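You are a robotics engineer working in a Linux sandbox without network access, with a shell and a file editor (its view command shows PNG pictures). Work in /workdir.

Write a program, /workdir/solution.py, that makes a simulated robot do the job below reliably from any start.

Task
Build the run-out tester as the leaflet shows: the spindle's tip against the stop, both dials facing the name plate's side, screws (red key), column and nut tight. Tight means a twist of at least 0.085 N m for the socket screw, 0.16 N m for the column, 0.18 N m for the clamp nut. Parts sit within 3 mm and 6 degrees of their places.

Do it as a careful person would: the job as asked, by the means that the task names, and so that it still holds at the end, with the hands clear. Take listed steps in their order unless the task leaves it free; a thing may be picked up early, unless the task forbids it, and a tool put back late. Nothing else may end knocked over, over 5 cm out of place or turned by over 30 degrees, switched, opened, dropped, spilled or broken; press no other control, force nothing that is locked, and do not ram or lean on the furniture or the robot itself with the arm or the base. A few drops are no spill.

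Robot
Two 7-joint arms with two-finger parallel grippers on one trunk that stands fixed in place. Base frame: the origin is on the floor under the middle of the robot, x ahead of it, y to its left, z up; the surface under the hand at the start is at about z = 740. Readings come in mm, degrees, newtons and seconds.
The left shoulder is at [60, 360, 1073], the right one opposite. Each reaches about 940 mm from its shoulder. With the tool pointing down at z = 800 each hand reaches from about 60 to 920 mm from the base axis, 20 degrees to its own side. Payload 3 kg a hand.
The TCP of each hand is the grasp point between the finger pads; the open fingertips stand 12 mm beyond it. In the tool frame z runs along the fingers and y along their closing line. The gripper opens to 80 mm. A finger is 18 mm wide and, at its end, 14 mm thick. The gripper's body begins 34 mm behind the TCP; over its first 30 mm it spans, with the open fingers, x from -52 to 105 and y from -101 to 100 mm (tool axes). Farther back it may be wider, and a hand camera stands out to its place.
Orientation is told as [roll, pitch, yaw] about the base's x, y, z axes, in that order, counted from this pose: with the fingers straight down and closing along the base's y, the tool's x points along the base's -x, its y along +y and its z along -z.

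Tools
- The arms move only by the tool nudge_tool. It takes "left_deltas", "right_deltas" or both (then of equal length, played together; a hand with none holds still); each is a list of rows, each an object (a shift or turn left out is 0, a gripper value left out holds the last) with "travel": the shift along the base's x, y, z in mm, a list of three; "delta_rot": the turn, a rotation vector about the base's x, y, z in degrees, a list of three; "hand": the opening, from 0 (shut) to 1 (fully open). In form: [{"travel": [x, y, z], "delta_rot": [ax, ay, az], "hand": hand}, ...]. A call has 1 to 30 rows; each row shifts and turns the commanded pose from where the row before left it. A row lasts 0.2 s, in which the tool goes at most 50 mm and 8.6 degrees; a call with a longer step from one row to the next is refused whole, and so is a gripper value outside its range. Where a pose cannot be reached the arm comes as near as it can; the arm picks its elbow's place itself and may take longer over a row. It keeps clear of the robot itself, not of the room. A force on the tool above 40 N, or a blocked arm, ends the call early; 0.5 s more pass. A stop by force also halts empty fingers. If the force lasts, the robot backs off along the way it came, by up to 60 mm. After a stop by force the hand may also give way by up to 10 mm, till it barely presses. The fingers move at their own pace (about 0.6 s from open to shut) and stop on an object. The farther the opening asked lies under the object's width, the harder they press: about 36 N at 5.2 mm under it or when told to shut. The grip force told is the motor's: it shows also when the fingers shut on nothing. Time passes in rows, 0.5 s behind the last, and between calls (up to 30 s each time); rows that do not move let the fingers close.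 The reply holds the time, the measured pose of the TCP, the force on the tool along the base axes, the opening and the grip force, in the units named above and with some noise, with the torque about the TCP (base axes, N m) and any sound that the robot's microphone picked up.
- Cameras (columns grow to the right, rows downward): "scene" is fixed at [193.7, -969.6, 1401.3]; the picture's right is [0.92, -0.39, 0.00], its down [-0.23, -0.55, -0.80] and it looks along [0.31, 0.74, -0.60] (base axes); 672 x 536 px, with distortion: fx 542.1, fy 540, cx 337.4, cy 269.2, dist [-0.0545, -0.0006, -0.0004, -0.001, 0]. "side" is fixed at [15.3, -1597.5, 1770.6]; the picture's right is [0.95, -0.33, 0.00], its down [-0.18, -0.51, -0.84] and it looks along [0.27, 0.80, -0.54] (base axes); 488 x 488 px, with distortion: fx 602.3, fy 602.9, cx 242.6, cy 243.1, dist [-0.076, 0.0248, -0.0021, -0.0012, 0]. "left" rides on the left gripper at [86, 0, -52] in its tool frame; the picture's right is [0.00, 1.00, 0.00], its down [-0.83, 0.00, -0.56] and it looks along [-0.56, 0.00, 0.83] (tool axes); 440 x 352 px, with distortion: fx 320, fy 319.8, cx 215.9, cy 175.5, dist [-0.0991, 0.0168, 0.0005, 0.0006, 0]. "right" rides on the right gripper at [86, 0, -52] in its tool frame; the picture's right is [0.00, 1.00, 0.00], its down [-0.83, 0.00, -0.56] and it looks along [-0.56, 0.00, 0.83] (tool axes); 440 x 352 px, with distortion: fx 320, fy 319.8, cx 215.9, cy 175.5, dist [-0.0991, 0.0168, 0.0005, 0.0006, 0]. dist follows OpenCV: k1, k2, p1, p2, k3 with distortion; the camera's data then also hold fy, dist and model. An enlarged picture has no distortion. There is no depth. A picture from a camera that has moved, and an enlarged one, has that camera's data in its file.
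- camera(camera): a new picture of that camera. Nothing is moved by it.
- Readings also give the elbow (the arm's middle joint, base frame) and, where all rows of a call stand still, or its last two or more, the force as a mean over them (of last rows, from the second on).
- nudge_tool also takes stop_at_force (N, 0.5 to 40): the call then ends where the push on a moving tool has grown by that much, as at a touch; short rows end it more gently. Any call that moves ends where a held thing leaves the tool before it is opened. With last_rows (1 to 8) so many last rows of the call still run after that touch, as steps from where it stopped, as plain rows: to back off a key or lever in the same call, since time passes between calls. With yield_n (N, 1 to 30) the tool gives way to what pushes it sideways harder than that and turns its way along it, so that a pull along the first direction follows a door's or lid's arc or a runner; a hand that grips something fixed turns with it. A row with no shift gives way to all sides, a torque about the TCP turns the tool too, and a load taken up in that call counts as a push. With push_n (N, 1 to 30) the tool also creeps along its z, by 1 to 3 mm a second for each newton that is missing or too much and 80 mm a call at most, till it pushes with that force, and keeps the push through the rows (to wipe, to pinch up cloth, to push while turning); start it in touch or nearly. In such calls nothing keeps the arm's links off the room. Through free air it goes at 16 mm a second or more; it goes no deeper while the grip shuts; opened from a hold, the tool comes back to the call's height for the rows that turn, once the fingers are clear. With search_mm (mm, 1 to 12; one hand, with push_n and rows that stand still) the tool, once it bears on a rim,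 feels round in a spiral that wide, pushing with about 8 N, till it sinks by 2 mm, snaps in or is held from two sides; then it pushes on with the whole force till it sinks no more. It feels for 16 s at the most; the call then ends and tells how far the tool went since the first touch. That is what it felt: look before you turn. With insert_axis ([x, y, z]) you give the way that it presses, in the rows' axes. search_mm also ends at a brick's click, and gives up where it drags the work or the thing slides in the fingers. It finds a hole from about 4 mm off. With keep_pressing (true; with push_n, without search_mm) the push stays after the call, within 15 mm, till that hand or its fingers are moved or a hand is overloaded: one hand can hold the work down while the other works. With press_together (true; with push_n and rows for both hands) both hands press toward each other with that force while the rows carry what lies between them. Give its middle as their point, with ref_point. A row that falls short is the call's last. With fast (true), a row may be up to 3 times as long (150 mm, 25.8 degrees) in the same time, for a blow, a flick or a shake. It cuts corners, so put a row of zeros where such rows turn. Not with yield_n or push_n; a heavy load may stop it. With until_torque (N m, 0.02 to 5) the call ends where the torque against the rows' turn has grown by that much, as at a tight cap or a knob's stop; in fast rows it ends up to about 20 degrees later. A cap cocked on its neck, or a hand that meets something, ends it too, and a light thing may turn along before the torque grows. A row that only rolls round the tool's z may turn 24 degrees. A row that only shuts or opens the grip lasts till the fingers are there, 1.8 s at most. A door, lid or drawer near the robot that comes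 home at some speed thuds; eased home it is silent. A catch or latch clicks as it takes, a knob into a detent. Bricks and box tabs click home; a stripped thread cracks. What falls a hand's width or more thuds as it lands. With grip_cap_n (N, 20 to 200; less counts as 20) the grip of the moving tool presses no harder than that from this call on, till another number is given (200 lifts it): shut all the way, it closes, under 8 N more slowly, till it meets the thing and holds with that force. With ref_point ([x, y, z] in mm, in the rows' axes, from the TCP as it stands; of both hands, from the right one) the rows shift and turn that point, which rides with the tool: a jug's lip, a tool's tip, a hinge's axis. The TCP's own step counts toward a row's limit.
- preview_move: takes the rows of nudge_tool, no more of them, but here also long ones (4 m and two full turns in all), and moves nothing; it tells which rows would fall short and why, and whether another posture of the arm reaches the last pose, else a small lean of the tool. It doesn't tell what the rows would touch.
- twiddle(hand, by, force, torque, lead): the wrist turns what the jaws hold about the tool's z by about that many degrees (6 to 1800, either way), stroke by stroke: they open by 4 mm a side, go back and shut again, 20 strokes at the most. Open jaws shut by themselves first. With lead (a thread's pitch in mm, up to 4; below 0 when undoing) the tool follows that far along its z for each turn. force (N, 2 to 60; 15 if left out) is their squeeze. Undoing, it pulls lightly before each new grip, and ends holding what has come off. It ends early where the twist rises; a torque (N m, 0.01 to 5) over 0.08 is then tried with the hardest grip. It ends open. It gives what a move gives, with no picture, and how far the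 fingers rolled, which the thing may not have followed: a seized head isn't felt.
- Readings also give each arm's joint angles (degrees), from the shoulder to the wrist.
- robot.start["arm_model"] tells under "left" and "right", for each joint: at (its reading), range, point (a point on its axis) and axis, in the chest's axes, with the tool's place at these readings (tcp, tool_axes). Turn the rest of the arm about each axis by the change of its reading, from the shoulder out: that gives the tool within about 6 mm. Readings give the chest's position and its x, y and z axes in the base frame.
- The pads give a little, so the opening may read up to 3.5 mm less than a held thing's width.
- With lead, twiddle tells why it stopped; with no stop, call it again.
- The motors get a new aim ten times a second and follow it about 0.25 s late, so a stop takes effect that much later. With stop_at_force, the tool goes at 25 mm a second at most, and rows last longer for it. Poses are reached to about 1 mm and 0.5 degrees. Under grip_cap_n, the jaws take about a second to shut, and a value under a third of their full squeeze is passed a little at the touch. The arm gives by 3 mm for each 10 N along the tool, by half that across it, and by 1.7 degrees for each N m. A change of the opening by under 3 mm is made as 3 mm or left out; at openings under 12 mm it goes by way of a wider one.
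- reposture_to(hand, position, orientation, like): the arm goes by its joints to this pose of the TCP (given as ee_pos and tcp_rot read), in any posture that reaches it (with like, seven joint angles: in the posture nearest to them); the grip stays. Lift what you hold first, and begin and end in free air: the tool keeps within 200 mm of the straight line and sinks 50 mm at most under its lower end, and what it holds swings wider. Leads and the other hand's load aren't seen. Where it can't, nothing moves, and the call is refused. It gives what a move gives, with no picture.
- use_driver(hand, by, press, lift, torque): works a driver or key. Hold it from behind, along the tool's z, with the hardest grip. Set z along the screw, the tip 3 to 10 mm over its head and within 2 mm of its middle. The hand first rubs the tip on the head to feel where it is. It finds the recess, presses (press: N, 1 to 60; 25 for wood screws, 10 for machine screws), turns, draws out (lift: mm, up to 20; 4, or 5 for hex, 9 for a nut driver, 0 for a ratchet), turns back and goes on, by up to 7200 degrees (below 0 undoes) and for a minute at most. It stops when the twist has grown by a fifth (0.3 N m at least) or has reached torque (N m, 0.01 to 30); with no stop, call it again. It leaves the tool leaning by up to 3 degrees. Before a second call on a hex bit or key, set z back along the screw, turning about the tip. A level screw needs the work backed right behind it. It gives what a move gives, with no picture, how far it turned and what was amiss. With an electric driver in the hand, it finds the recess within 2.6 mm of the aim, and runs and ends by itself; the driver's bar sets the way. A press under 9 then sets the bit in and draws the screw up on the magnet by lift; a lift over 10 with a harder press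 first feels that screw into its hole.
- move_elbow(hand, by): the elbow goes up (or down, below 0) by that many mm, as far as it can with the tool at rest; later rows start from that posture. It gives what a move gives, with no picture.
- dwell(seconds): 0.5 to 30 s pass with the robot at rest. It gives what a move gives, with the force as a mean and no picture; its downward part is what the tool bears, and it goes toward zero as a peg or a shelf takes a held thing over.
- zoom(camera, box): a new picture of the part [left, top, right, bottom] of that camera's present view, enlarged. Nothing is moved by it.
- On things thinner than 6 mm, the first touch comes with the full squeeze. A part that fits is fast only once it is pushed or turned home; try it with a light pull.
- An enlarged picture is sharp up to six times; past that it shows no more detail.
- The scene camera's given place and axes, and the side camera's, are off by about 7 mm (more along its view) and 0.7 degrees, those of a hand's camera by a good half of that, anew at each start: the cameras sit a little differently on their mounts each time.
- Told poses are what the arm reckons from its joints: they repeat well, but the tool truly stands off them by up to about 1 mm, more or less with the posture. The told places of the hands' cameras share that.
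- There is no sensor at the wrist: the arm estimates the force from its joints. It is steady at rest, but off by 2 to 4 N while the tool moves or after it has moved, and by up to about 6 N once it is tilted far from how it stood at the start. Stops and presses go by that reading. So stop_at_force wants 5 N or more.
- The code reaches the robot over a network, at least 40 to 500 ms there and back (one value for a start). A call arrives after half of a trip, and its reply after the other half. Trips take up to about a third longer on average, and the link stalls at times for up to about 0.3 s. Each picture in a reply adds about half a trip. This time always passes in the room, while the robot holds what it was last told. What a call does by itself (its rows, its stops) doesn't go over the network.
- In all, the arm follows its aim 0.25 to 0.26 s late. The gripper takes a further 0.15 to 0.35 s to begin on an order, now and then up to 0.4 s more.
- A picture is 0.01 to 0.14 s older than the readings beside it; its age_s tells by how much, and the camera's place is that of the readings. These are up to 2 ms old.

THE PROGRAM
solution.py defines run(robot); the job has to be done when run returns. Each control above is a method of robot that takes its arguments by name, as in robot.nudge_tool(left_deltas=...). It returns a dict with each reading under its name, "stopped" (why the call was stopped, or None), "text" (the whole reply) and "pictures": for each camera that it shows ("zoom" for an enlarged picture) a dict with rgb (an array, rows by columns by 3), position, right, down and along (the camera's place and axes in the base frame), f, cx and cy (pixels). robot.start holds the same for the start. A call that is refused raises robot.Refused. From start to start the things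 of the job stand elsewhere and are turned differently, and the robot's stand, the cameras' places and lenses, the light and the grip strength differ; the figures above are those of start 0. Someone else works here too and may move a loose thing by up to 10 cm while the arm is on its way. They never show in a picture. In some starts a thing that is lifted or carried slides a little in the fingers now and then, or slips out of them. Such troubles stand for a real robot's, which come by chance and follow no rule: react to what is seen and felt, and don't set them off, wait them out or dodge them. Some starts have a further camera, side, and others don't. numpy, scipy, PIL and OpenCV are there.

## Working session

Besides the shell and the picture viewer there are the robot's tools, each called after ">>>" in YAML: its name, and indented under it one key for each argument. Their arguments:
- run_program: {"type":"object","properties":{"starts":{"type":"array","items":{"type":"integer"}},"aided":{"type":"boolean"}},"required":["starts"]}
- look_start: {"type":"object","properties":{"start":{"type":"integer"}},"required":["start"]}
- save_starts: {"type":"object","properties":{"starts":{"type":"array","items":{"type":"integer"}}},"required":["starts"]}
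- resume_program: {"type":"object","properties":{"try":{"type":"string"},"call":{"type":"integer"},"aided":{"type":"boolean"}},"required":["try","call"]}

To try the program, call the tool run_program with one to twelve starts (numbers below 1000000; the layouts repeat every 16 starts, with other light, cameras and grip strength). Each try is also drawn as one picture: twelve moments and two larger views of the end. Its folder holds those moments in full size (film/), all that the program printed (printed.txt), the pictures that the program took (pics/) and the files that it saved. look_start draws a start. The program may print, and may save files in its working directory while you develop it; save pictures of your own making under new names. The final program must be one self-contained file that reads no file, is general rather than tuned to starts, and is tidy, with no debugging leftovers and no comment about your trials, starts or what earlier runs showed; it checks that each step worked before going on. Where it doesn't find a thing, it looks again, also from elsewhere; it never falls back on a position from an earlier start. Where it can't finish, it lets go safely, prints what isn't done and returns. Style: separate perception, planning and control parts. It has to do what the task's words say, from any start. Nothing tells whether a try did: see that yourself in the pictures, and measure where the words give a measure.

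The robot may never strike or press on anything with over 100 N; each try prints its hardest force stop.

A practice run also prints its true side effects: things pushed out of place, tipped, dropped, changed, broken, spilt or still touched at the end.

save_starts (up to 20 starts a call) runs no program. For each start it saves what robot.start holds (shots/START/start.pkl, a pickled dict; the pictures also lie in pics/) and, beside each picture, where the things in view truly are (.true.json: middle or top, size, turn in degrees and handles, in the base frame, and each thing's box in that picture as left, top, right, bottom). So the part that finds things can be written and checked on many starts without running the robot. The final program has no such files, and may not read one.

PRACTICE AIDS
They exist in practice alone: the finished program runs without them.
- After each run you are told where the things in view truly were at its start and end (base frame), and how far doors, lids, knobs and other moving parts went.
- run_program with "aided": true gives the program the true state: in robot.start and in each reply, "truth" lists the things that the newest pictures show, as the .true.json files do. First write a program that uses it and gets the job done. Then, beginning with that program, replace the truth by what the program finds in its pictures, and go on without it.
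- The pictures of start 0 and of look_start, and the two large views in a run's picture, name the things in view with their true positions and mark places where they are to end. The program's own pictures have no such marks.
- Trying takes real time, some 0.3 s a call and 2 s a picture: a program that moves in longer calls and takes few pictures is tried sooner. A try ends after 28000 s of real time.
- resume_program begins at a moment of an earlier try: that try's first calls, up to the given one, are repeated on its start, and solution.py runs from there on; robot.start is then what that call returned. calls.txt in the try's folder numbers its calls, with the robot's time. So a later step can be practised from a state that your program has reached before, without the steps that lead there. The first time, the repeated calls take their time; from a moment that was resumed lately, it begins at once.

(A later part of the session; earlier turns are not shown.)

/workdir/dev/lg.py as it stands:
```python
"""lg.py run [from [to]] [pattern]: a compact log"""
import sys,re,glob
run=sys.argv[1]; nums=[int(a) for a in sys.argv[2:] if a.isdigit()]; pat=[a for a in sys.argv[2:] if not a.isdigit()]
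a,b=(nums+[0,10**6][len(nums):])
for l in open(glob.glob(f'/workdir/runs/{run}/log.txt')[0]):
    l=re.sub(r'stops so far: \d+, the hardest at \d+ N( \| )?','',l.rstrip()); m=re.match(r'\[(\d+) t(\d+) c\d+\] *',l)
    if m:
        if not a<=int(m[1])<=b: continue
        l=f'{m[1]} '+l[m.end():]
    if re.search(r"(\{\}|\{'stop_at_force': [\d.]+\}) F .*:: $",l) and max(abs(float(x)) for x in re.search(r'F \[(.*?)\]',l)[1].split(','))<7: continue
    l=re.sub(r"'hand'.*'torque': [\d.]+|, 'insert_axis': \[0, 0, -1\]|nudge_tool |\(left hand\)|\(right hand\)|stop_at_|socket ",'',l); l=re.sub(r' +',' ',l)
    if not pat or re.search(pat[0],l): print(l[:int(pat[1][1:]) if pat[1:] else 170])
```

```bash
cd /workdir; for s in 70 75 77 72 74 67 69; do echo "--- $s"; python dev/lg.py 032_start$s "=====|  ! |end MB" x110 | awk '{printf "%s; ", $0} END {print ""}' | sed 's/===== //g' | cut -c1-2200; done
```

```text
--- 70
0 survey 0min; 37 put vee block 3min; 68 put vee block 6min; 99 put screw 7min; 137 put screw 9min; 182 put screw 12min; 248 finish screw 15min; 304 finish screw 26min; 327 finish screw 31min; 414 stow_key 49min; 426 stow_key 51min; 437 put guide rod 52min; 464 put end stop 52min; 489 put end stop 54min; 516 put end stop 58min; 544 put spindle 59min; 575 finish spindle 60min; 585 put column 60min; 609 put column 62min; 641 finish column 64min; 735 put sleeve 70min; 762 put gauge arm 72min; 789 put washer 73min; 820 put clamp nut 74min; 848 finish clamp nut 76min; 976 put dial 102min; 1009 put dial 105min; 1038 put dial 107min; 1088 put dial 110min; 1101 put dial 111min; 1118 put dial 112min; 1130 put dial 112min; 1149 put dial 114min; 1239 put dial 120min; 1256 end MB 476 grip 20.0 base [561.4, -4.7, 762.5] z[-0.0, 0.0, 1.0] yaw-175; 
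--- 75
0 survey 0min; 37 put vee block 4min; 85 put vee block 7min; 116 put screw 8min; 162 put screw 11min; 230 finish screw 15min; 340 finish screw 35min; 412 finish screw 40min; 455 finish screw 43min; 532 finish screw 49min; 597 finish screw 55min; 697 finish screw 82min; 748 finish screw 89min; 853 end MB 716 grip 30.9 base [444.4, 45.2, 761.4] z[0.0, 0.0, 1.0] yaw-163; 
--- 77
0 survey 0min; 37 put vee block 4min; 66 put vee block 6min; 96 put screw 8min; 161 put screw 13min; 233 finish screw 18min; 346 finish screw 46min; 354 finish screw 46min; 408 finish screw 50min; 452 finish screw 54min; 501 stow_key 66min; 667 stow_key 77min; 801 stow_key 86min; 908 end MB 708 grip 27.8 base [457.4, 20.7, 761.3] z[-0.0, -0.0, 1.0] yaw-14; 
--- 72
0 survey 0min; 37 put vee block 3min; 66 put vee block 5min; 98 put screw 7min; 163 put screw 10min; 208 finish screw 12min; 306 finish screw 25min; 406 stow_key 41min; 419 put guide rod 42min; 446 put end stop 43min; 474 put spindle 44min; 501 finish spindle 46min; 512 put column 46min; 536 put column 48min; 562 put column 49min; 608 finish column 51min; 695 put sleeve 57min; 724 put gauge arm 58min; 773 put gauge arm 60min; 801 put washer 62min; 834 put clamp nut 64min; 863 finish clamp nut 66min; 989 put dial 80min; 1040 put dial 83min; 1086 inspect 86min; 1101 end MB 464 grip 35.8 base [526.4, -5.6, 761.9] z[-0.0, 0.0, 1.0] yaw99; 
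--- 74
0 survey 0min; 38 put vee block 4min; 68 put vee block 6min; 97 put screw 7min; 114 put screw 8min; 162 put screw 11min; 240 finish screw 21min; 327 finish screw 40min; 419 finish screw 66min; 431 stow_key 69min; 445 put guide rod 71min; 474 put end stop 72min; 501 put spindle 73min; 514 put spindle 73min; 541 finish spindle 74min; 551 put column 75min; 655 finish column 87min; 724 put sleeve 91min; 733 put sleeve 92min; 753 put sleeve 93min; 762 put sleeve 94min; 782 put sleeve 95min; 791 put sleeve 95min; 802 end MB 465 grip 32.1 base [437.9, -48.4, 762.1] z[-0.0, -0.0, 1.0] yaw-146; 
--- 67
0 survey 0min; 38 put vee block 4min; 67 put vee block 6min; 100 put screw 7min; 143 put screw 17min; 209 finish screw 21min; 310 finish screw 43min; 362 finish screw 55min; 397 finish screw 58min; 538 put screw 66min; 1145 put screw 99min; 1155 put screw 100min; 1250 end MB 713 grip 23.4 base [383.2, -37.0, 761.8] z[-0.0, 0.0, 1.0] yaw88; 
--- 69
0 survey 0min; 37 put vee block 3min; 66 put vee block 6min; 97 put screw 8min; 163 put screw 13min; 209 finish screw 16min; 268 finish screw 27min; 316 stow_key 40min; 327 stow_key 41min; 354 stow_key 43min; 439 stow_key 49min; 557 stow_key 58min; 749 stow_key 77min; 808 end MB 709 grip 32.3 base [426.0, 64.4, 762.4] z[-0.0, -0.0, 1.0] yaw-59; 
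```

```bash
cd /workdir && python dev/lg.py 032_start69 209 440 . x260 | grep -v "refit\|sight"
```

```text
209 shows screw True 0.60
209 ===== finish screw 16min
215 confirm key True 1.18 None [353.2, 292.2, 806.0] z[-0.0, -0.0, 1.0] yaw-93
215 plan key 2.3 r w15 o27 lean0 c0.0 G[0.0, 0.0, 108.0] | r w15 o27 lean0 c0.0 G[0.0, 0.0, 108.0]
224 gripped w 14.3 missed [-0.1 0. 0.4] F [-0.8 -1. 1.5]
226 in_hand 0.65 [0.3, -0.0, -0.0] [ 0.1 -1. -0.1]
232 in_hand 0.59 [-0.2, -0.0, 0.7] [-0.1 0.4 -0. ]
235 use_driver r 0 {} F [0.6, -0.4, -1.9] Tz -0.22 w 14.3 z 889.6 yaw -33 :: turned: 402.0
238 height 4.85 0.48
242 in_hand 0.55 [-0.2, -0.0, 0.3] [-0.2 0.5 0. ]
245 use_driver r 0 {} F [1.1, -1.4, -0.9] Tz -0.11 w 14.3 z 885.3 yaw -30 :: turned: 271.0
248 height 4.11 0.49
252 in_hand 0.59 [-0.2, 0.1, -0.0] [-0.2 -0.3 0.1]
255 use_driver r 0 {} F [0.0, -1.0, -0.2] Tz -0.23 w 14.3 z 885.8 yaw -26 :: turned: 776.0
258 height 1.74 0.50
262 in_hand 0.59 [0.0, -0.0, 0.1] [-0.2 0.4 -0. ]
265 use_driver r 0 {} F [3.0, -0.2, 0.1] Tz 0.0 w 14.3 z 876.5 yaw -11 :: turned: 149.0 | stopped: the twist has grown
268 height 1.25 0.48
268 ===== finish screw 27min
274 in_hand 0.70 [-0.6, 0.0, 0.1] [ 0.3 -0.7 0.1]
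277 use_driver r 0 {} F [-0.2, -1.7, -2.2] Tz -0.12 w 14.3 z 886.6 yaw -40 :: turned: 563.0
280 height 4.75 0.49
286 in_hand 0.49 [-0.1, 0.1, 1.0] [0.2 0.9 0.1]
289 use_driver r 0 {} F [0.5, -1.6, -0.9] Tz -0.12 w 14.3 z 884.6 yaw -34 :: turned: 604.0
292 height 2.86 0.48
298 in_hand 0.68 [-0.6, 0.1, -0.4] [-0.1 -0.6 0. ]
301 use_driver r 0 {} F [-0.3, -0.5, -0.9] Tz 0.0 w 14.3 z 875.9 yaw 132 :: turned: 0.0 | stopped: the bit has found no recess
304 height 2.88 0.47
310 in_hand 0.50 [0.2, 0.0, 0.4] [0.2 0.8 0. ]
313 use_driver r 0 {} F [1.6, 1.4, 0.9] Tz -0.12 w 14.3 z 876.5 yaw 37 :: turned: 410.0 | stopped: the twist has grown
316 height 0.11 0.45
316 ===== stow_key 40min
322 in_hand 0.63 [-0.1, 0.1, 0.1] [-0. -0.8 -0. ]
325 r 27 {'force': 8.0} F [1.4, -0.7, 0.9] Tz 0.04 w 14.3 z 907.2 yaw 87 :: stopped in row 7 : FORCE;
326 r 3 {'push_n': 12, 'search_mm': 4} F [0.1, 0.7, 3.2] Tz 0.05 w 14.3 z 857.3 yaw 88 :: the right tool went since the first touch: [0.9, 1.8, -49.9] | stopped in row 3 : it sank and bears again, or is held from two sides;
327 ! lower the key did not go in
327 ! stow_key the key did not go in
327 ===== stow_key 41min
331 in_hand 0.62 [0.1, -0.0, 0.1] [0.1 0.2 0. ]
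334 r 27 {'force': 8.0} F [1.0, -0.1, 2.3] Tz 0.12 w 14.3 z 907.1 yaw 88 :: stopped in row 7 : FORCE;
335 r 3 {'push_n': 12, 'search_mm': 4} F [1.1, 0.4, 2.8] Tz 0.0 w 14.3 z 857.2 yaw 88 :: the right tool went since the first touch: [-0.5, 2.6, -50.0] | stopped in row 3 : it sank and bears again, or is held from two sides;
336 ! lower the key did not go in
336 ! stow_key the key did not go in
340 in_hand 0.62 [-0.1, -0.0, 0.0] [0. 0. 0.]
343 r 27 {'force': 8.0} F [3.1, 0.6, 2.4] Tz 0.15 w 14.3 z 907.4 yaw 87 :: stopped in row 7 : FORCE;
344 r 3 {'push_n': 12, 'search_mm': 4} F [1.1, 1.4, 1.1] Tz -0.15 w 14.3 z 857.1 yaw 87 :: the right tool went since the first touch: [-0.7, 0.9, -50.0] | stopped in row 3 : it sank and bears again, or is held from two sides;
345 ! lower the key did not go in
354 ===== stow_key 43min
363 confirm key False 0.62 None [535.0, 158.7, 795.7] z[-0.0, -0.0, 1.0] yaw-48
376 confirm key False 0.33 None [471.7, 183.2, 801.2] z[0.31, -0.52, -0.79] yaw60
383 confirm key False 0.33 [443. 180. 850.] False
390 confirm key False 0.33 [468. 101. 850.] False
397 confirm key True 0.39 [531. 211. 850.] [502.7, 170.8, 803.1] z[-0.32, -0.29, -0.9] yaw-119
410 confirm key False 0.32 None [469.4, 191.1, 796.2] z[0.35, -0.65, -0.67] yaw56
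417 confirm key True 0.44 [443. 201. 850.] [506.0, 169.8, 805.0] z[-0.42, -0.22, -0.88] yaw-121
422 confirm key False 0.44 [473. 280. 850.] False
429 confirm key False 0.44 [526. 247. 850.] False
429 plan key 9.1 l w5 o17 lean23 c0.4 G[2.0, 0.0, 68.0] | r w15 o27 lean0 c0.0 G[0.0, 0.0, 108.0] | HO lean68 [ 420. -180. 860.]
439 ! close_in the key was missed
439 ! stow_key the key was missed
439 ===== stow_key 49min
```

```bash
cd /workdir && python dev/lg.py 032_start75 230 900 . x200 | grep -v "refit\|sight\|in_hand\|confirm key False" | cut -c1-190
```

```text
230 shows screw True 0.67
230 ===== finish screw 15min
237 confirm key True 1.17 None [320.6, 268.4, 806.0] z[0.0, 0.0, 1.0] yaw-89
237 plan key 2.2 r w15 o27 lean0 c0.0 G[0.0, 0.0, 108.0] | r w15 o27 lean0 c0.0 G[0.0, 0.0, 108.0]
246 gripped w 14.3 missed [ 0.4 0.2 -0.3] F [-0.8 -1. 0.4]
257 use_driver r 0 {} F [-0.1, -1.1, 1.1] Tz 0.12 w 14.3 z 884.3 yaw -118 :: turned: 171.0 | stopped: the bit has found no recess
260 height 6.09 0.55
269 use_driver r 0 {} F [-1.5, -1.2, 0.2] Tz -0.19 w 14.4 z 892.8 yaw -75 :: turned: 534.0
272 height 4.15 0.54
287 use_driver r 0 {} F [-2.0, -1.6, 6.6] Tz 0.08 w 14.2 z 889.3 yaw 133 :: turned: 0.0 | stopped: the bit has found no recess
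290 height 3.11 0.50
299 use_driver r 0 {} F [-0.1, -1.0, -0.5] Tz -0.09 w 14.2 z 891.6 yaw -72 :: turned: 300.0
302 height 2.39 0.52
311 use_driver r 0 {} F [-1.1, -2.0, 5.2] Tz -0.2 w 13.9 z 894.0 yaw 139 :: turned: 0.0 | stopped: the bit has found no recess
314 height 1.51 0.50
323 use_driver r 0 {} F [-1.1, -1.2, -0.7] Tz -0.26 w 13.9 z 893.3 yaw -66 :: turned: 151.0
326 height 1.13 0.54
335 use_driver r 0 {} F [-1.3, -0.8, 0.5] Tz 0.1 w 0.0 z 898.0 yaw -143 :: stopped: the held thing left the tool; | turned: 0.0
336 ! finish the key has slipped out
340 shows screw True 0.71
340 ===== finish screw 35min
358 confirm key True 0.41 [499. 244. 850.] [459.4, 198.8, 802.0] z[-0.08, 0.51, -0.86] yaw21
381 confirm key True 0.42 None [443.7, 244.2, 802.6] z[0.23, -0.44, -0.87] yaw-162
388 confirm key True 0.44 [411. 240. 850.] [459.8, 219.5, 808.5] z[-0.08, 0.11, -0.99] yaw-161
395 plan key 8.6 l w5 o17 lean48 c1.3 G[-2.0, 0.0, 68.0] | r w15 o27 lean0 c0.0 G[0.0, 0.0, 108.0] | HO lean71 [480. -90. 860.]
404 ! close_in the key was missed
404 ! finish the key was missed
409 shows screw True 0.54
412 shows screw True 0.62
412 ===== finish screw 40min
432 confirm key True 0.43 [422. 169. 850.] [471.8, 200.7, 801.2] z[-0.32, 0.51, -0.8] yaw-158
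439 confirm key True 0.47 [512. 194. 850.] [463.0, 190.5, 793.4] z[-0.14, 0.69, -0.71] yaw20
439 plan key 7.9 r w5 o17 lean8 c0.0 G[0.0, -2.0, 68.0] | l w15 o27 lean0 c0.0 G[0.0, 0.0, 108.0] | HO lean71 [540. -90. 900.]
450 ! close_in the key was missed
450 ! finish the key was missed
455 shows screw True 0.66
455 ===== finish screw 43min
462 confirm key True 0.37 None [468.2, 189.3, 794.5] z[-0.24, 0.7, -0.68] yaw-161
475 confirm key True 0.41 None [447.8, 248.4, 803.8] z[0.18, -0.5, -0.85] yaw19
482 confirm key True 0.39 [519. 214. 850.] [476.5, 203.7, 805.2] z[-0.39, 0.39, -0.83] yaw-155
496 confirm key True 0.44 [423. 161. 850.] [471.3, 196.2, 797.4] z[-0.3, 0.6, -0.75] yaw21
509 confirm key True 0.40 None [444.1, 244.3, 802.5] z[0.23, -0.44, -0.87] yaw-162
516 confirm key True 0.46 [413. 240. 850.] [459.9, 219.3, 807.1] z[-0.08, 0.11, -0.99] yaw-161
516 plan key 8.9 l w5 o17 lean53 c1.6 G[0.0, -2.0, 68.0] | r w15 o27 lean0 c0.0 G[0.0, 0.0, 108.0] | HO lean79 [540. -90. 900.]
526 ! close_in the key was missed
526 ! finish the key was missed
529 shows screw True 0.61
532 shows screw True 0.62
532 ===== finish screw 49min
552 confirm key True 0.39 None [454.3, 222.8, 808.3] z[0.0, 0.0, -1.0] yaw19
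557 confirm key True 1.05 [411. 165. 850.] [473.1, 178.1, 767.8] z[-0.33, 0.93, -0.15] yaw-161
557 plan key 7.2 r w5 o17 lean9 c0.0 G[0.0, 3.0, 70.0] | l w15 o27 lean0 c0.0 G[0.0, 0.0, 108.0] | HO lean52 [540. -90. 860.]
566 gripped w 4.2 missed [-0.6 0.4 -0. ] F [ 0.8 -0.5 1.4]
579 gripped w 14.6 missed [-0.2 0.2 -0.2] F [ 3. 3.1 -0.8]
594 use_driver l 0 {} F [1.7, 0.7, 0.7] Tz 0.08 w 14.5 z 875.8 yaw -144 :: turned: 117.0 | stopped: the twist has grown
597 height 1.41 0.59
597 ===== finish screw 55min
606 use_driver l 0 {} F [1.9, 1.5, 0.2] Tz 0.17 w 14.5 z 884.7 yaw -88 :: turned: 0.0 | stopped: the bit has found no recess
609 height 6.84 0.48
618 use_driver l 0 {} F [1.3, 0.7, 0.1] Tz 0.04 w 14.5 z 884.8 yaw -76 :: turned: 0.0 | stopped: the bit has found no recess
621 height 6.65 0.51
630 use_driver l 0 {} F [2.0, 1.3, -0.1] Tz 0.11 w 14.5 z 886.4 yaw 149 :: turned: 161.0
633 height 5.25 0.50
642 use_driver l 0 {} F [1.9, 0.3, 0.8] Tz 0.04 w 14.5 z 885.1 yaw 138 :: turned: 41.0
645 height 4.35 0.49
654 use_driver l 0 {} F [0.5, 0.9, -0.7] Tz 0.21 w 14.5 z 884.9 yaw 143 :: turned: 180.0
657 height 3.96 0.49
666 use_driver l 0 {} F [1.6, 0.4, 0.9] Tz 0.12 w 14.5 z 882.3 yaw -46 :: turned: 0.0 | stopped: the bit has found no recess
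669 height 4.23 0.57
678 use_driver l 0 {} F [1.6, 0.6, 0.0] Tz 0.09 w 14.5 z 885.1 yaw 143 :: turned: 81.0
681 height 3.77 0.47
690 use_driver l 0 {} F [1.5, 0.5, 0.2] Tz 0.18 w 14.5 z 881.9 yaw -66 :: turned: 0.0 | stopped: the bit has found no recess
693 height 3.65 0.58
693 ! finish a screw did not get tight
697 shows screw True 0.65
697 ===== finish screw 82min
705 use_driver l 0 {} F [1.8, 0.3, 0.2] Tz 0.1 w 14.5 z 882.8 yaw -34 :: turned: 0.0 | stopped: the bit has found no recess
708 height 4.2 0.56
708 pass_on None
722 confirm key True 0.86 None [610.5, 60.4, 796.0] z[-0.0, 0.0, 1.0] yaw101
722 plan key 5.1 r w15 o27 lean30 c0.6 G[-2.0, 0.0, 107.0] | r w15 o27 lean30 c3.5 G[-2.0, 0.0, 107.0]
731 gripped w 15.0 missed [ 0.2 -0.1 0.1] F [-0.5 -1.1 0.9]
735 REFUSED reposture_to was refused: it found no way there; nothing moved
735 ! travel reposture_to was refused: it found no way there; nothing moved
735 ! finish reposture_to was refused: it found no way there; nothing moved
736 REFUSED reposture_to was refused: it found no way there; nothing moved
736 ! travel reposture_to was refused: it found no way there; nothing moved
748 shows screw True 0.66
748 ===== finish screw 89min
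753 confirm key True 0.80 None [610.4, 63.2, 796.0] z[-0.0, -0.0, 1.0] yaw101
753 plan key 0.0 l w15 o27 lean0 c0.0 G[0.0, 0.0, 108.0] | l w15 o27 lean0 c0.0 G[0.0, 0.0, 108.0]
760 gripped w 14.4 missed [-0.2 0.1 -0.3] F [2.3 1.7 0. ]
771 use_driver l 0 {} F [2.5, 2.9, 6.8] Tz 0.22 w 14.2 z 888.4 yaw -7 :: turned: 0.0 | stopped: the bit has found no recess
774 height 4.42 0.49
781 use_driver l 0 {} F [2.6, 2.1, -1.1] Tz 0.2 w 14.2 z 885.7 yaw 147 :: turned: 364.0
784 height 3.6 0.49
793 use_driver l 0 {} F [0.4, -0.3, -1.5] Tz 0.18 w 14.2 z 880.3 yaw 143 :: turned: 404.0
796 height 3.62 0.44
809 use_driver l 0 {} F [2.4, 0.5, 0.7] Tz 0.1 w 14.2 z 892.9 yaw 148 :: turned: 454.0
812 height 2.61 0.49
819 use_driver l 0 {} F [1.0, 1.0, -0.9] Tz 0.2 w 14.2 z 879.2 yaw -95 :: turned: 0.0 | stopped: the bit has found no recess
822 height 2.57 0.53
822 pass_on None
853 end MB 716 grip 30.9 base [444.4, 45.2, 761.4] z[0.0, 0.0, 1.0] yaw-163
```

```bash
cd /workdir && python dev/lg.py 032_start77 233 670 . x200 | grep -v "refit\|sight\|in_hand" | cut -c1-190
```

```text
233 shows screw True 0.64
233 ===== finish screw 18min
239 confirm key True 1.17 None [315.2, 248.6, 806.0] z[-0.0, -0.0, 1.0] yaw-95
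239 plan key 2.1 r w15 o27 lean0 c0.0 G[0.0, 0.0, 108.0] | r w15 o27 lean0 c0.0 G[0.0, 0.0, 108.0]
248 gripped w 14.5 missed [-0. -0.1 0.2] F [2.2 0.5 0. ]
265 use_driver r 0 {} F [1.0, 0.7, -2.3] Tz -0.11 w 14.3 z 895.5 yaw -38 :: turned: 311.0
268 height 5.35 0.48
275 use_driver r 0 {} F [0.1, 0.6, -2.8] Tz -0.23 w 14.3 z 893.1 yaw -35 :: turned: 534.0
278 height 4.03 0.49
285 use_driver r 0 {} F [2.5, 0.8, -0.4] Tz -0.07 w 14.3 z 889.8 yaw 75 :: turned: 0.0 | stopped: the bit has found no recess
288 height 3.78 0.45
297 use_driver r 0 {} F [-0.5, 0.5, -1.8] Tz -0.25 w 14.3 z 889.5 yaw -25 :: turned: 729.0
300 height 2.26 0.47
307 use_driver r 0 {} F [0.6, -0.6, -0.7] Tz -0.05 w 14.3 z 885.7 yaw 104 :: turned: 81.0 | stopped: the bit has found no recess
310 height 0.75 0.48
319 use_driver r 0 {} F [1.7, 1.4, -1.3] Tz -0.02 w 14.3 z 885.0 yaw -35 :: turned: 211.0
322 height 0.89 0.49
329 use_driver r 0 {} F [0.2, -0.2, -2.9] Tz -0.1 w 14.3 z 879.7 yaw -41 :: turned: 371.0
332 height 1.24 0.48
339 use_driver r 0 {} F [1.3, 0.6, -2.0] Tz 0.02 w 14.3 z 884.8 yaw 89 :: turned: 0.0 | stopped: the bit has found no recess
342 height 0.94 0.49
342 ! finish a screw did not get tight
346 shows screw True 0.67
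346 ===== finish screw 46min
348 reposture_to r 0 {} F [0.3, 0.7, 0.1] Tz -0.1 w 0.0 z 947.0 yaw 46 :: stopped : the held thing left the tool;
348 ! travel the right arm did not arrive (stopped : the held thing left the tool; the commanded pose is now the measured one)
348 ! finish the right arm did not arrive (stopped : the held thing left the tool; the commanded pose is now the measured one)
351 shows screw True 0.64
354 shows screw True 0.57
354 ===== finish screw 46min
359 confirm key False 0.57 None [408.7, -29.9, 758.0] z[0.0, 0.01, 1.0] yaw-134
372 confirm key False 0.57 [281. 18. 850.] False
377 confirm key False 0.57 [313. -33. 850.] False
384 confirm key False 0.57 [399. -9. 850.] False
396 confirm key True 0.87 [319. 136. 850.] [352.8, 24.2, 774.8] z[-0.71, 0.53, -0.45] yaw51
396 plan key 6.7 l w5 o17 lean13 c0.2 G[0.0, -6.0, 68.0] | r w15 o27 lean0 c0.0 G[0.0, 0.0, 108.0] | HO lean58 [ 420. -180. 860.]
402 l 6 {'force': 10.0} F [-3.5, 3.2, 9.2] Tz 0.1 w 17.5 z 774.4 yaw 142 ::
404 l 1 {} F [-1.6, 1.0, 6.8] Tz 0.12 w 17.0 z 774.5 yaw 142 ::
405 ! close_in the key was missed
405 ! finish the key was missed
408 shows screw True 0.69
408 ===== finish screw 50min
413 confirm key True 1.00 None [352.9, 18.9, 766.3] z[-0.72, 0.63, -0.3] yaw49
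413 plan key 9.6 r w5 o12 lean17 c2.1 G[0.0, -8.0, 74.0] | l w15 o27 lean0 c0.0 G[0.0, 0.0, 108.0] | HO lean52 [ 420. -180. 860.]
422 gripped w 3.9 missed [ 0.3 -0.1 -0.1] F [ 2.2 1.1 -0.2]
435 gripped w 15.0 missed [0.3 0.4 0.2] F [ 0.1 -3.8 3.1]
449 use_driver l 0 {} F [-0.6, -0.9, 3.6] Tz 0.02 w 15.0 z 874.8 yaw 159 :: turned: 51.0 | stopped: the twist has grown
452 height 1.01 0.52
452 ===== finish screw 54min
461 use_driver l 0 {} F [-0.5, 0.5, 0.3] Tz -0.05 w 15.0 z 884.9 yaw 102 :: turned: 260.0
464 height 4.39 0.50
473 use_driver l 0 {} F [-0.5, -1.3, 0.2] Tz 0.05 w 15.0 z 885.2 yaw 115 :: turned: 716.0
476 height 3.41 0.53
485 use_driver l 0 {} F [0.3, 0.0, -0.1] Tz -0.05 w 15.0 z 879.5 yaw 105 :: turned: 552.0
488 height 0.62 0.53
498 use_driver l 0 {} F [0.8, -0.3, 2.1] Tz -0.19 w 15.0 z 872.0 yaw -85 :: turned: 50.0 | stopped: the twist has grown
501 height 1.05 0.50
501 ===== stow_key 66min
501 pass_on None
509 l 3 {} F [0.5, 0.1, 0.8] Tz 0.07 w 27.0 z 859.9 yaw 5 :: heard: thud
515 confirm key False 0.58 None [624.5, -70.6, 795.6] z[-0.0, -0.0, 1.0] yaw-175
531 confirm key False 0.58 [752. -76. 850.] False
536 confirm key False 0.58 [669. -54. 850.] False
543 confirm key False 0.58 [ 704. -124. 850.] False
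586 confirm key False 0.58 [ 604. -109. 850.] False
591 confirm key False 0.58 [629. -25. 850.] False
614 confirm key False 0.58 [606. -75. 850.] False
619 confirm key False 0.58 [ 627. -151. 850.] False
631 confirm key False 0.58 [706. 6. 850.] False
667 confirm key False 0.58 [625. -92. 850.] False
667 ! stow_key the key was not found
667 ===== stow_key 77min
```

```bash
cd /workdir && python dev/lg.py 032_start70 464 545 . x260 | grep -v "sight" | cut -c1-220; echo; python dev/lg.py 032_start70 976 1256 . x200 | grep -v "in_hand" | cut -c1-170 | head -70
```

```text
464 shows guide rod True 0.55
464 ===== put end stop 52min
466 refit base 0.49 [0. 0. 0.] [0. 0. 0.]
466 refit vee b 0.40 [0. 0. 0.] [0. 0. 0.]
469 confirm end stop True 1.27 None [542.3, 299.2, 782.9] z[-0.0, -0.0, 1.0] yaw-85
469 plan end stop 0.0 l w12 o24 lean0 c0.0 G[0.0, 0.0, 44.0] | l w12 o24 lean0 c0.0 G[0.0, 0.0, 44.0]
476 gripped w 11.9 missed [ 0.2 0. -0.2] F [ 0.3 -1.3 -0.7]
478 in_hand 0.61 [-0.0, -0.0, 0.3] [ 0. -0.7 0. ]
484 in_hand 0.61 [-0.3, 0.0, 0.3] [ 0. -0.2 0. ]
484 refit base 0.50 [ 0.4 -0. 0. ] [ 0.07 -0.03 -0.23]
487 l 10 {'force': 8.0} F [0.8, -0.6, -1.6] Tz -0.13 w 11.9 z 805.7 yaw 5 :: stopped in row 7 : FORCE;
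488 l 3 {'push_n': 12, 'search_mm': 4} F [-2.8, -4.1, 7.8] Tz -0.05 w 11.8 z 789.8 yaw 5 :: the left tool went since the first touch: [-0.5, 0.6, -2.6]
489 ! lower the end stop did not go in
489 ! put the end stop did not go in
489 ===== put end stop 54min
493 in_hand 0.54 [-4.2, -0.1, -0.5] [0.6 2.2 0. ]
493 refit base 0.54 [-0.5 0.1 -1. ] [-0.07 0.1 0.1 ]
499 in_hand 0.54 [0.7, 0.2, -0.2] [-0.4 0.1 -0. ]
499 refit base 0.53 [0.2 0.1 0.4] [ 0.02 -0.07 -0.01]
502 l 9 {'force': 8.0} F [-0.4, -0.5, -1.1] Tz 0.08 w 11.8 z 803.2 yaw 170 :: stopped in row 7 : FORCE;
503 l 3 {'push_n': 12, 'search_mm': 4} F [-1.0, -2.0, -0.1] Tz 0.04 w 11.8 z 789.6 yaw 170 :: the left tool went since the first touch: [-3.5, 1.4, -13.7] | stopped in row 3 : it sank and bears again, or is held from two
504 ! lower the end stop did not go in
504 ! put the end stop did not go in
516 refit base 0.52 [ 0.4 -0.4 -0.5] [0.07 0.1 0.03]
516 shows guide rod True 0.63
516 ===== put end stop 58min
518 refit base 0.51 [0. 0. 0.] [0. 0. 0.]
518 refit vee b 0.37 [0. 0. 0.] [0. 0. 0.]
521 confirm end stop True 0.83 None [627.1, 136.3, 767.5] z[-0.0, -0.0, 1.0] yaw172
521 plan end stop 0.0 l w12 o24 lean0 c0.0 G[0.0, 0.0, 44.0] | l w12 o24 lean0 c0.0 G[0.0, 0.0, 44.0]
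528 gripped w 12.0 missed [ 0.2 -0. 0.3] F [ 1.4 -1.1 -1. ]
530 in_hand 0.60 [-0.2, -0.0, 0.3] [-0. -0.7 -0. ]
536 in_hand 0.65 [-0.5, -0.1, 0.2] [ 0. -0. 0.]
536 refit base 0.49 [-0.5 0.4 0.6] [-0.13 -0.08 0.03]
539 l 9 {'force': 8.0} F [-0.2, -1.1, 0.4] Tz 0.09 w 12.0 z 806.0 yaw 5 :: stopped in row 6 : FORCE;
540 l 3 {'push_n': 12, 'search_mm': 4} F [-0.3, -1.1, 1.5] Tz 0.03 w 12.0 z 792.5 yaw 5 :: the left tool went since the first touch: [1.1, -0.2, -13.6] | stopped in row 3 : it sank and bears again, or is held from two si
540 lowered [ 1.9 -0.4 -1.2] [-0.2 -0.8 0. ] F [-0.3 -1.1 1.5]
544 shows end stop True 0.64
544 ===== put spindle 59min

976 ===== put dial 102min
982 confirm dial True 0.86 None [360.9, -259.4, 761.1] z[0.96, 0.24, 0.16] yaw107
982 plan dial 5.8 r w41 o53 lean46 c1.3 G[2.0, 3.0, 5.0] | r w41 o53 lean38 c2.9 G[2.0, 3.0, 5.0]
986 sight 1.14 [-0.4 -0.4 -0.2] 0.2
989 gripped w 40.7 missed [-0.3 0.1 0.9] F [-1.6 1.8 5. ]
998 refit base 0.30 [-0.4 -1.8 0.1] [-0.04 0.05 0.35]
998 offset [-0.49 1.66 -0. ]
1002 ! refit the base is not where it was
1002 ! put the base is not where it was
1009 refit base 0.53 [0.1 1.4 0. ] [-0.16 -0.15 0.11]
1009 find_again base [561.7, -4.5, 762.3] z[-0.0, 0.0, 1.0] yaw-175
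1009 ===== put dial 105min
1015 ! refit the base is not where it was
1015 ! put the base is not where it was
1023 refit base 0.52 [ 0.1 1.5 -0.4] [-0.14 -0.19 0.1 ]
1023 find_again base [561.6, -4.6, 762.3] z[-0.0, 0.0, 1.0] yaw-175
1035 refit base 0.47 [-1.3 -0.1 0.1] [ 0.15 0.16 -0.05]
1035 shows end stop True 0.65
1038 refit base 0.37 [ 0.7 -1.3 -0.6] [-0.04 -0.02 -0.04]
1038 shows spindle True 0.45
1038 ===== put dial 107min
1044 refit base 0.34 [0. 0. 0.] [0. 0. 0.]
1044 refit gauge 0.37 [0. 0. 0.] [0. 0. 0.]
1049 confirm dial True 0.83 None [466.1, -104.6, 749.1] z[0.85, -0.53, -0.0] yaw-122
1049 plan dial 10.1 r w8 o12 lean15 c4.3 G[2.0, -7.0, -42.0] | l w18 o30 lean0 c0.0 G[0.0, 0.0, 12.0] | HO lean52 [420. -90. 860.]
1054 sight 0.84 [ 0.2 0.3 -0.6] 0.4
1057 gripped w 7.2 missed [-1. -0.2 0.4] F [1. 1.4 2.4]
1067 sight 0.98 [ 0. 0.1 -1. ] 1.0
1070 gripped w 18.0 missed [ 0.2 0.4 -0. ] F [ 1. 0.9 -3.3]
1081 refit base 0.58 [0.6 1.1 1. ] [-0.02 -0.14 0.13]
1081 offset [-0.72 -0.12 -0. ]
1084 lowered [0.2 0.1 0.6] [ 0.1 -0.2 -0.2] F [-0.9 -0.3 1.1]
1088 shows dial True 0.62
1088 ===== put dial 110min
1091 refit gauge 0.39 [0. 0. 0.] [0. 0. 0.]
1096 confirm dial True 0.51 None [685.9, -301.7, 755.6] z[-0.03, -0.97, 0.22] yaw105
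1096 plan dial None
1096 aside dial 5.5 r w49 o61 lean0 c0.0 G[8.0, 7.0, 7.0] | r w49 o61 lean0 c0.0 G[8.0, 7.0, 7.0]
1101 ! sight the dial is not where it was
1101 ! put the dial is not where it was
1101 ===== put dial 111min
1103 refit gauge 0.48 [-2.6 1.4 0.2] [-0.03 -0.06 -0.31]
1106 confirm dial True 0.60 None [685.7, -301.9, 755.6] z[-0.02, -0.97, 0.22] yaw105
1106 plan dial None
1106 aside dial 5.5 r w49 o61 lean0 c0.0 G[8.0, 7.0, 7.0] | r w49 o61 lean0 c0.0 G[8.0, 7.0, 7.0]
1111 ! sight the dial is not where it was
1111 ! put the dial is not where it was
1115 refit base 0.34 [-0.8 0.1 -1.1] [0.12 0.23 0.02]
1115 shows end stop True 0.66
1118 refit base 0.37 [ 0.3 -0.1 0. ] [ 0.02 -0.04 -0.07]
1118 shows dial True 0.59
1118 ===== put dial 112min
1120 refit gauge 0.41 [0. 0. 0.] [0. 0. 0.]
1125 confirm dial True 0.51 None [685.5, -302.0, 757.1] z[-0.03, -0.97, 0.22] yaw105
1125 plan dial None
1125 aside dial 5.5 r w49 o61 lean0 c0.0 G[8.0, 7.0, 7.0] | r w49 o61 lean0 c0.0 G[8.0, 7.0, 7.0]
1130 ! sight the dial is not where it was
1130 ! put the dial is not where it was
1130 ===== put dial 112min
1132 refit gauge 0.43 [0. 0. 0.] [0. 0. 0.]
1137 confirm dial True 0.47 None [685.3, -302.2, 755.6] z[-0.03, -0.97, 0.22] yaw105
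1137 plan dial None
1137 aside dial 5.5 r w49 o61 lean0 c0.0 G[8.0, 7.0, 7.0] | r w49 o61 lean0 c0.0 G[8.0, 7.0, 7.0]
1142 ! sight the dial is not where it was
1142 ! put the dial is not where it was
1146 refit base 0.34 [-0.5 -0.1 -0. ] [-0.02 0.03 0.05]
1146 shows end stop True 0.66
1149 refit base 0.34 [ 0.6 0.1 -0.2] [ 0.01 -0.04 -0.02]
1149 shows dial True 0.59
1149 ===== put dial 114min
```

```bash
cd /workdir && python dev/lg.py 032_start74 97 240 . x200 | grep -v "refit\|sight\|in_hand" | cut -c1-170; python dev/lg.py 032_start74 501 760 . x200 | grep -v "refit\|sight\|in_hand\|stroke 10" | cut -c1-170; grep -n "reposture" runs/032_start74/calls.txt | tail -8 | cut -c1-330
```

```text
97 shows vee block True 0.63
97 ===== put screw 7min
102 confirm screw True 0.60 None [446.8, 387.0, 754.2] z[-0.03, -0.99, 0.13] yaw13
102 plan screw 8.5 l w6 o18 lean8 c0.5 G[10.0, 0.0, 3.0] | r w10 o22 lean0 c0.3 G[0.0, 0.0, 27.0] | HO lean52 [540. 90. 860.]
109 gripped w 3.4 missed [ 0.1 -0.4 0.9] F [-1.4 -0.6 4.3]
114 reposture_to l 0 {} F [0.0, -3.1, -2.1] Tz 0.19 w 0.0 z 854.2 yaw -75 :: heard: thud | stopped : the held thing left the tool;
114 ! travel the left arm did not arrive (stopped : the held thing left the tool; the commanded pose is now the measured one)
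114 ! put the left arm did not arrive (stopped : the held thing left the tool; the commanded pose is now the measured one)
114 ===== put screw 8min
119 confirm screw True 0.98 None [351.1, 288.4, 754.2] z[-0.56, 0.82, 0.13] yaw-10
119 plan screw 9.4 r w6 o18 lean7 c0.3 G[8.0, 0.0, 3.0] | l w10 o22 lean15 c0.5 G[2.0, 0.0, 27.0] | HO lean52 [480. 180. 860.]
129 gripped w 3.4 missed [-0.2 0.3 1.3] F [-0.4 0. 4.8]
143 gripped w 8.7 missed [0.3 0.3 0.1] F [-1.6 -1. 2.1]
157 l 7 {'force': 8.0} F [-0.7, -1.5, -1.1] Tz 0.0 w 8.7 z 794.2 yaw -56 :: stopped in row 4 : FORCE;
158 l 3 {'push_n': 12, 'search_mm': 4} F [-1.1, -0.7, 0.2] Tz 0.06 w 8.7 z 782.5 yaw -56 :: the left tool went since the first touch: [-3.3, 2.2, -11.5] | stopped in row 
158 lowered [-1.8 1.4 0.1] [-0.3 0.2 -0. ] F [-1.1 -0.7 0.2]
162 shows screw True 0.60
162 ===== put screw 11min
167 confirm screw False 0.02 None [522.0, 200.8, 758.0] z[0.24, -0.85, 0.46] yaw62
178 confirm screw False 0.02 [732. 137. 758.] False
183 confirm screw False 0.02 [666. 146. 758.] False
188 confirm screw False 0.02 [594. 96. 758.] False
199 confirm screw True 0.81 None [546.9, 110.4, 744.2] z[-0.83, 0.54, 0.13] yaw52
199 plan screw 8.6 l w6 o18 lean8 c0.1 G[10.0, 0.0, 5.0] | r w10 o22 lean0 c0.5 G[0.0, 0.0, 30.0] | HO lean52 [540. 180. 860.]
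207 gripped w 3.4 missed [-0.4 -0.1 0.4] F [-0.3 -0.8 0.4]
221 gripped w 8.7 missed [0.2 0. 0. ] F [-4. 2.2 1.8]
236 r 7 {'force': 8.0} F [0.0, 0.4, 0.5] Tz 0.08 w 8.3 z 787.0 yaw -56 :: stopped in row 7 : FORCE;
236 lowered [ 0. -0.1 0.6] [0.1 0.2 0.1] F [0. 0.4 0.5]
240 shows screw True 0.63
240 ===== finish screw 21min
501 shows end stop True 0.75
501 ===== put spindle 73min
506 confirm spindle True 0.96 None [518.8, 276.6, 769.6] z[0.05, -1.0, 0.02] yaw3
506 plan spindle 1.2 l w12 o24 lean1 c0.0 G[3.0, 0.0, 127.0] | l w12 o24 lean0 c0.0 G[3.0, 0.0, 127.0]
513 gripped w 10.8 missed [ 0.4 -0.3 -0.5] F [-1.7 -1.1 -1. ]
514 l 3 {} F [-0.9, -1.4, -2.4] Tz -0.27 w 0.0 z 803.1 yaw -87 :: stopped in row 3 : the held thing left the tool;
514 ! put the spindle has slipped out
514 ===== put spindle 73min
519 confirm spindle True 0.97 None [519.2, 276.6, 769.3] z[0.05, -1.0, 0.02] yaw3
519 plan spindle 1.2 l w12 o24 lean1 c0.0 G[3.0, 0.0, 127.0] | l w12 o24 lean0 c0.0 G[3.0, 0.0, 127.0]
526 gripped w 10.8 missed [ 0.1 -0.5 0.4] F [-0.9 -1.3 -2.2]
537 lowered [-0.1 0.1 -0.2] [-0. -0.3 0.3] F [-1. -1.2 0.8]
541 shows spindle True 0.66
541 ===== finish spindle 74min
541 pusher ('left', '[356.7, -76.6, 800.0] z[-0.0, -0.0, -1.0] yaw-146')
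551 ===== put column 75min
558 confirm column True 0.70 None [477.0, -426.9, 761.7] z[0.09, 0.99, -0.08] yaw127
563 confirm dial True 0.74 None [458.2, -393.0, 766.0] z[0.14, -0.96, 0.26] yaw19
563 aside dial 5.8 r w46 o58 lean15 c0.9 G[3.0, 11.0, -2.0] | r w46 o58 lean24 c0.4 G[3.0, 11.0, -2.0]
569 r 6 {'force': 10.0} F [0.5, -0.4, 1.2] Tz -0.03 w 58.2 z 780.6 yaw -19 :: stopped in row 6 : FORCE;
570 gripped w 44.0 missed [ 0.5 -0.4 1.4] F [0.4 0. 3. ]
577 r 8 {'force': 6.0} F [0.6, -0.5, 1.1] Tz -0.22 w 38.4 z 768.9 yaw 71 :: stopped in row 5 : FORCE;
586 confirm column True 0.99 None [481.7, -426.5, 761.8] z[0.17, 0.98, -0.08] yaw81
586 plan column None
586 aside column 5.3 r w33 o45 lean0 c0.4 G[-2.0, -2.0, 7.0] | r w33 o45 lean0 c0.0 G[-2.0, -2.0, 7.0]
594 gripped w 28.4 missed [-0.5 -0.2 0.1] F [1.4 1.4 0.8]
601 r 8 {'force': 6.0} F [1.3, 0.5, -0.4] Tz -0.11 w 28.4 z 757.8 yaw 86 :: stopped in row 8 : FORCE;
611 confirm column True 0.91 None [622.8, -54.5, 751.7] z[-0.46, 0.88, -0.08] yaw-163
611 plan column 5.6 l w18 o30 lean16 c0.2 G[8.0, 0.0, 35.0] | r w18 o30 lean0 c0.0 G[0.0, 0.0, 65.0] | HO lean52 [420. 180. 860.]
621 gripped w 17.1 missed [ 0.5 0. -0.3] F [-2.8 0.7 -2.8]
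635 gripped w 18.1 missed [-0.3 0.2 0.3] F [-1.7 2.5 0.1]
649 r 6 {'force': 8.0} F [0.3, 0.0, -0.9] Tz -0.25 w 18.1 z 840.1 yaw 169 :: stopped in row 6 : FORCE;
650 r 3 {'push_n': 12, 'search_mm': 4} F [0.7, -0.1, -0.7] Tz -0.12 w 17.6 z 834.9 yaw 169 :: the right tool went since the first touch: [0.0, -0.4, -4.8] | stopped in ro
650 lowered [-0.1 0. -0.5] [-0.2 0.2 -0.1] F [ 0.7 -0.1 -0.7]
655 shows column True 0.51
655 ===== finish column 87min
655 strokes right 105.0 None
660 height 5.78 0.46
671 stroke 20 0.26 94 True Tz -0.11 -0.11 F [1.0, 0.0, 1.0] w 17.5
675 stroke 20 0.26 105 False Tz -0.13 0.15 F [-2.0, -2.0, 0.0] w 17.6
679 stroke 3 0.18 40 False Tz -0.33 -0.32 F [-1.0, 1.0, 1.0] w 17.4
711 stroke 20 0.26 105 False Tz -0.18 -0.17 F [0.0, 0.0, 0.0] w 17.4
715 stroke 20 0.26 105 False Tz 0.02 -0.07 F [-2.0, -2.0, -0.0] w 17.5
719 stroke 3 0.18 2 True Tz -0.09 -0.1 F [1.0, -0.0, 1.0] w 17.6
724 height 0.57 0.44
724 ===== put sleeve 91min
729 confirm sleeve True 0.86 None [279.1, -370.5, 775.0] z[-0.0, 0.0, 1.0] yaw161
729 plan sleeve 3.8 l w28 o40 lean0 c0.2 G[0.0, 0.0, 51.0] | l w28 o40 lean0 c0.0 G[0.0, 0.0, 51.0]
733 REFUSED reposture_to was refused: it found no way there; nothing moved
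733 ! travel reposture_to was refused: it found no way there; nothing moved
733 ! put reposture_to was refused: it found no way there; nothing moved
733 ===== put sleeve 92min
739 confirm sleeve True 0.75 None [278.5, -370.0, 775.0] z[0.0, 0.0, 1.0] yaw154
739 plan sleeve 3.7 l w28 o40 lean0 c0.1 G[0.0, 0.0, 51.0] | l w28 o40 lean0 c0.0 G[0.0, 0.0, 51.0]
743 REFUSED reposture_to was refused: it found no way there; nothing moved
743 ! travel reposture_to was refused: it found no way there; nothing moved
743 ! put reposture_to was refused: it found no way there; nothing moved
747 shows guide rod True 0.42
750 shows end stop True 0.67
753 shows spindle True 0.51
753 ===== put sleeve 93min
758 confirm sleeve True 0.80 None [278.8, -370.2, 775.0] z[-0.0, -0.0, 1.0] yaw154
758 plan sleeve 3.8 l w28 o40 lean0 c0.2 G[0.0, 0.0, 51.0] | l w28 o40 lean0 c0.0 G[0.0, 0.0, 51.0]
784:784 2102.6 s reposture_to
786:786 2106.5 s reposture_to
787:787 2109.1 s reposture_to
788:788 2111.1 s reposture_to
791:791 2113.3 s reposture_to
793:793 2127.0 s reposture_to
795:795 2131.7 s reposture_to
796:796 2134.1 s reposture_to
```

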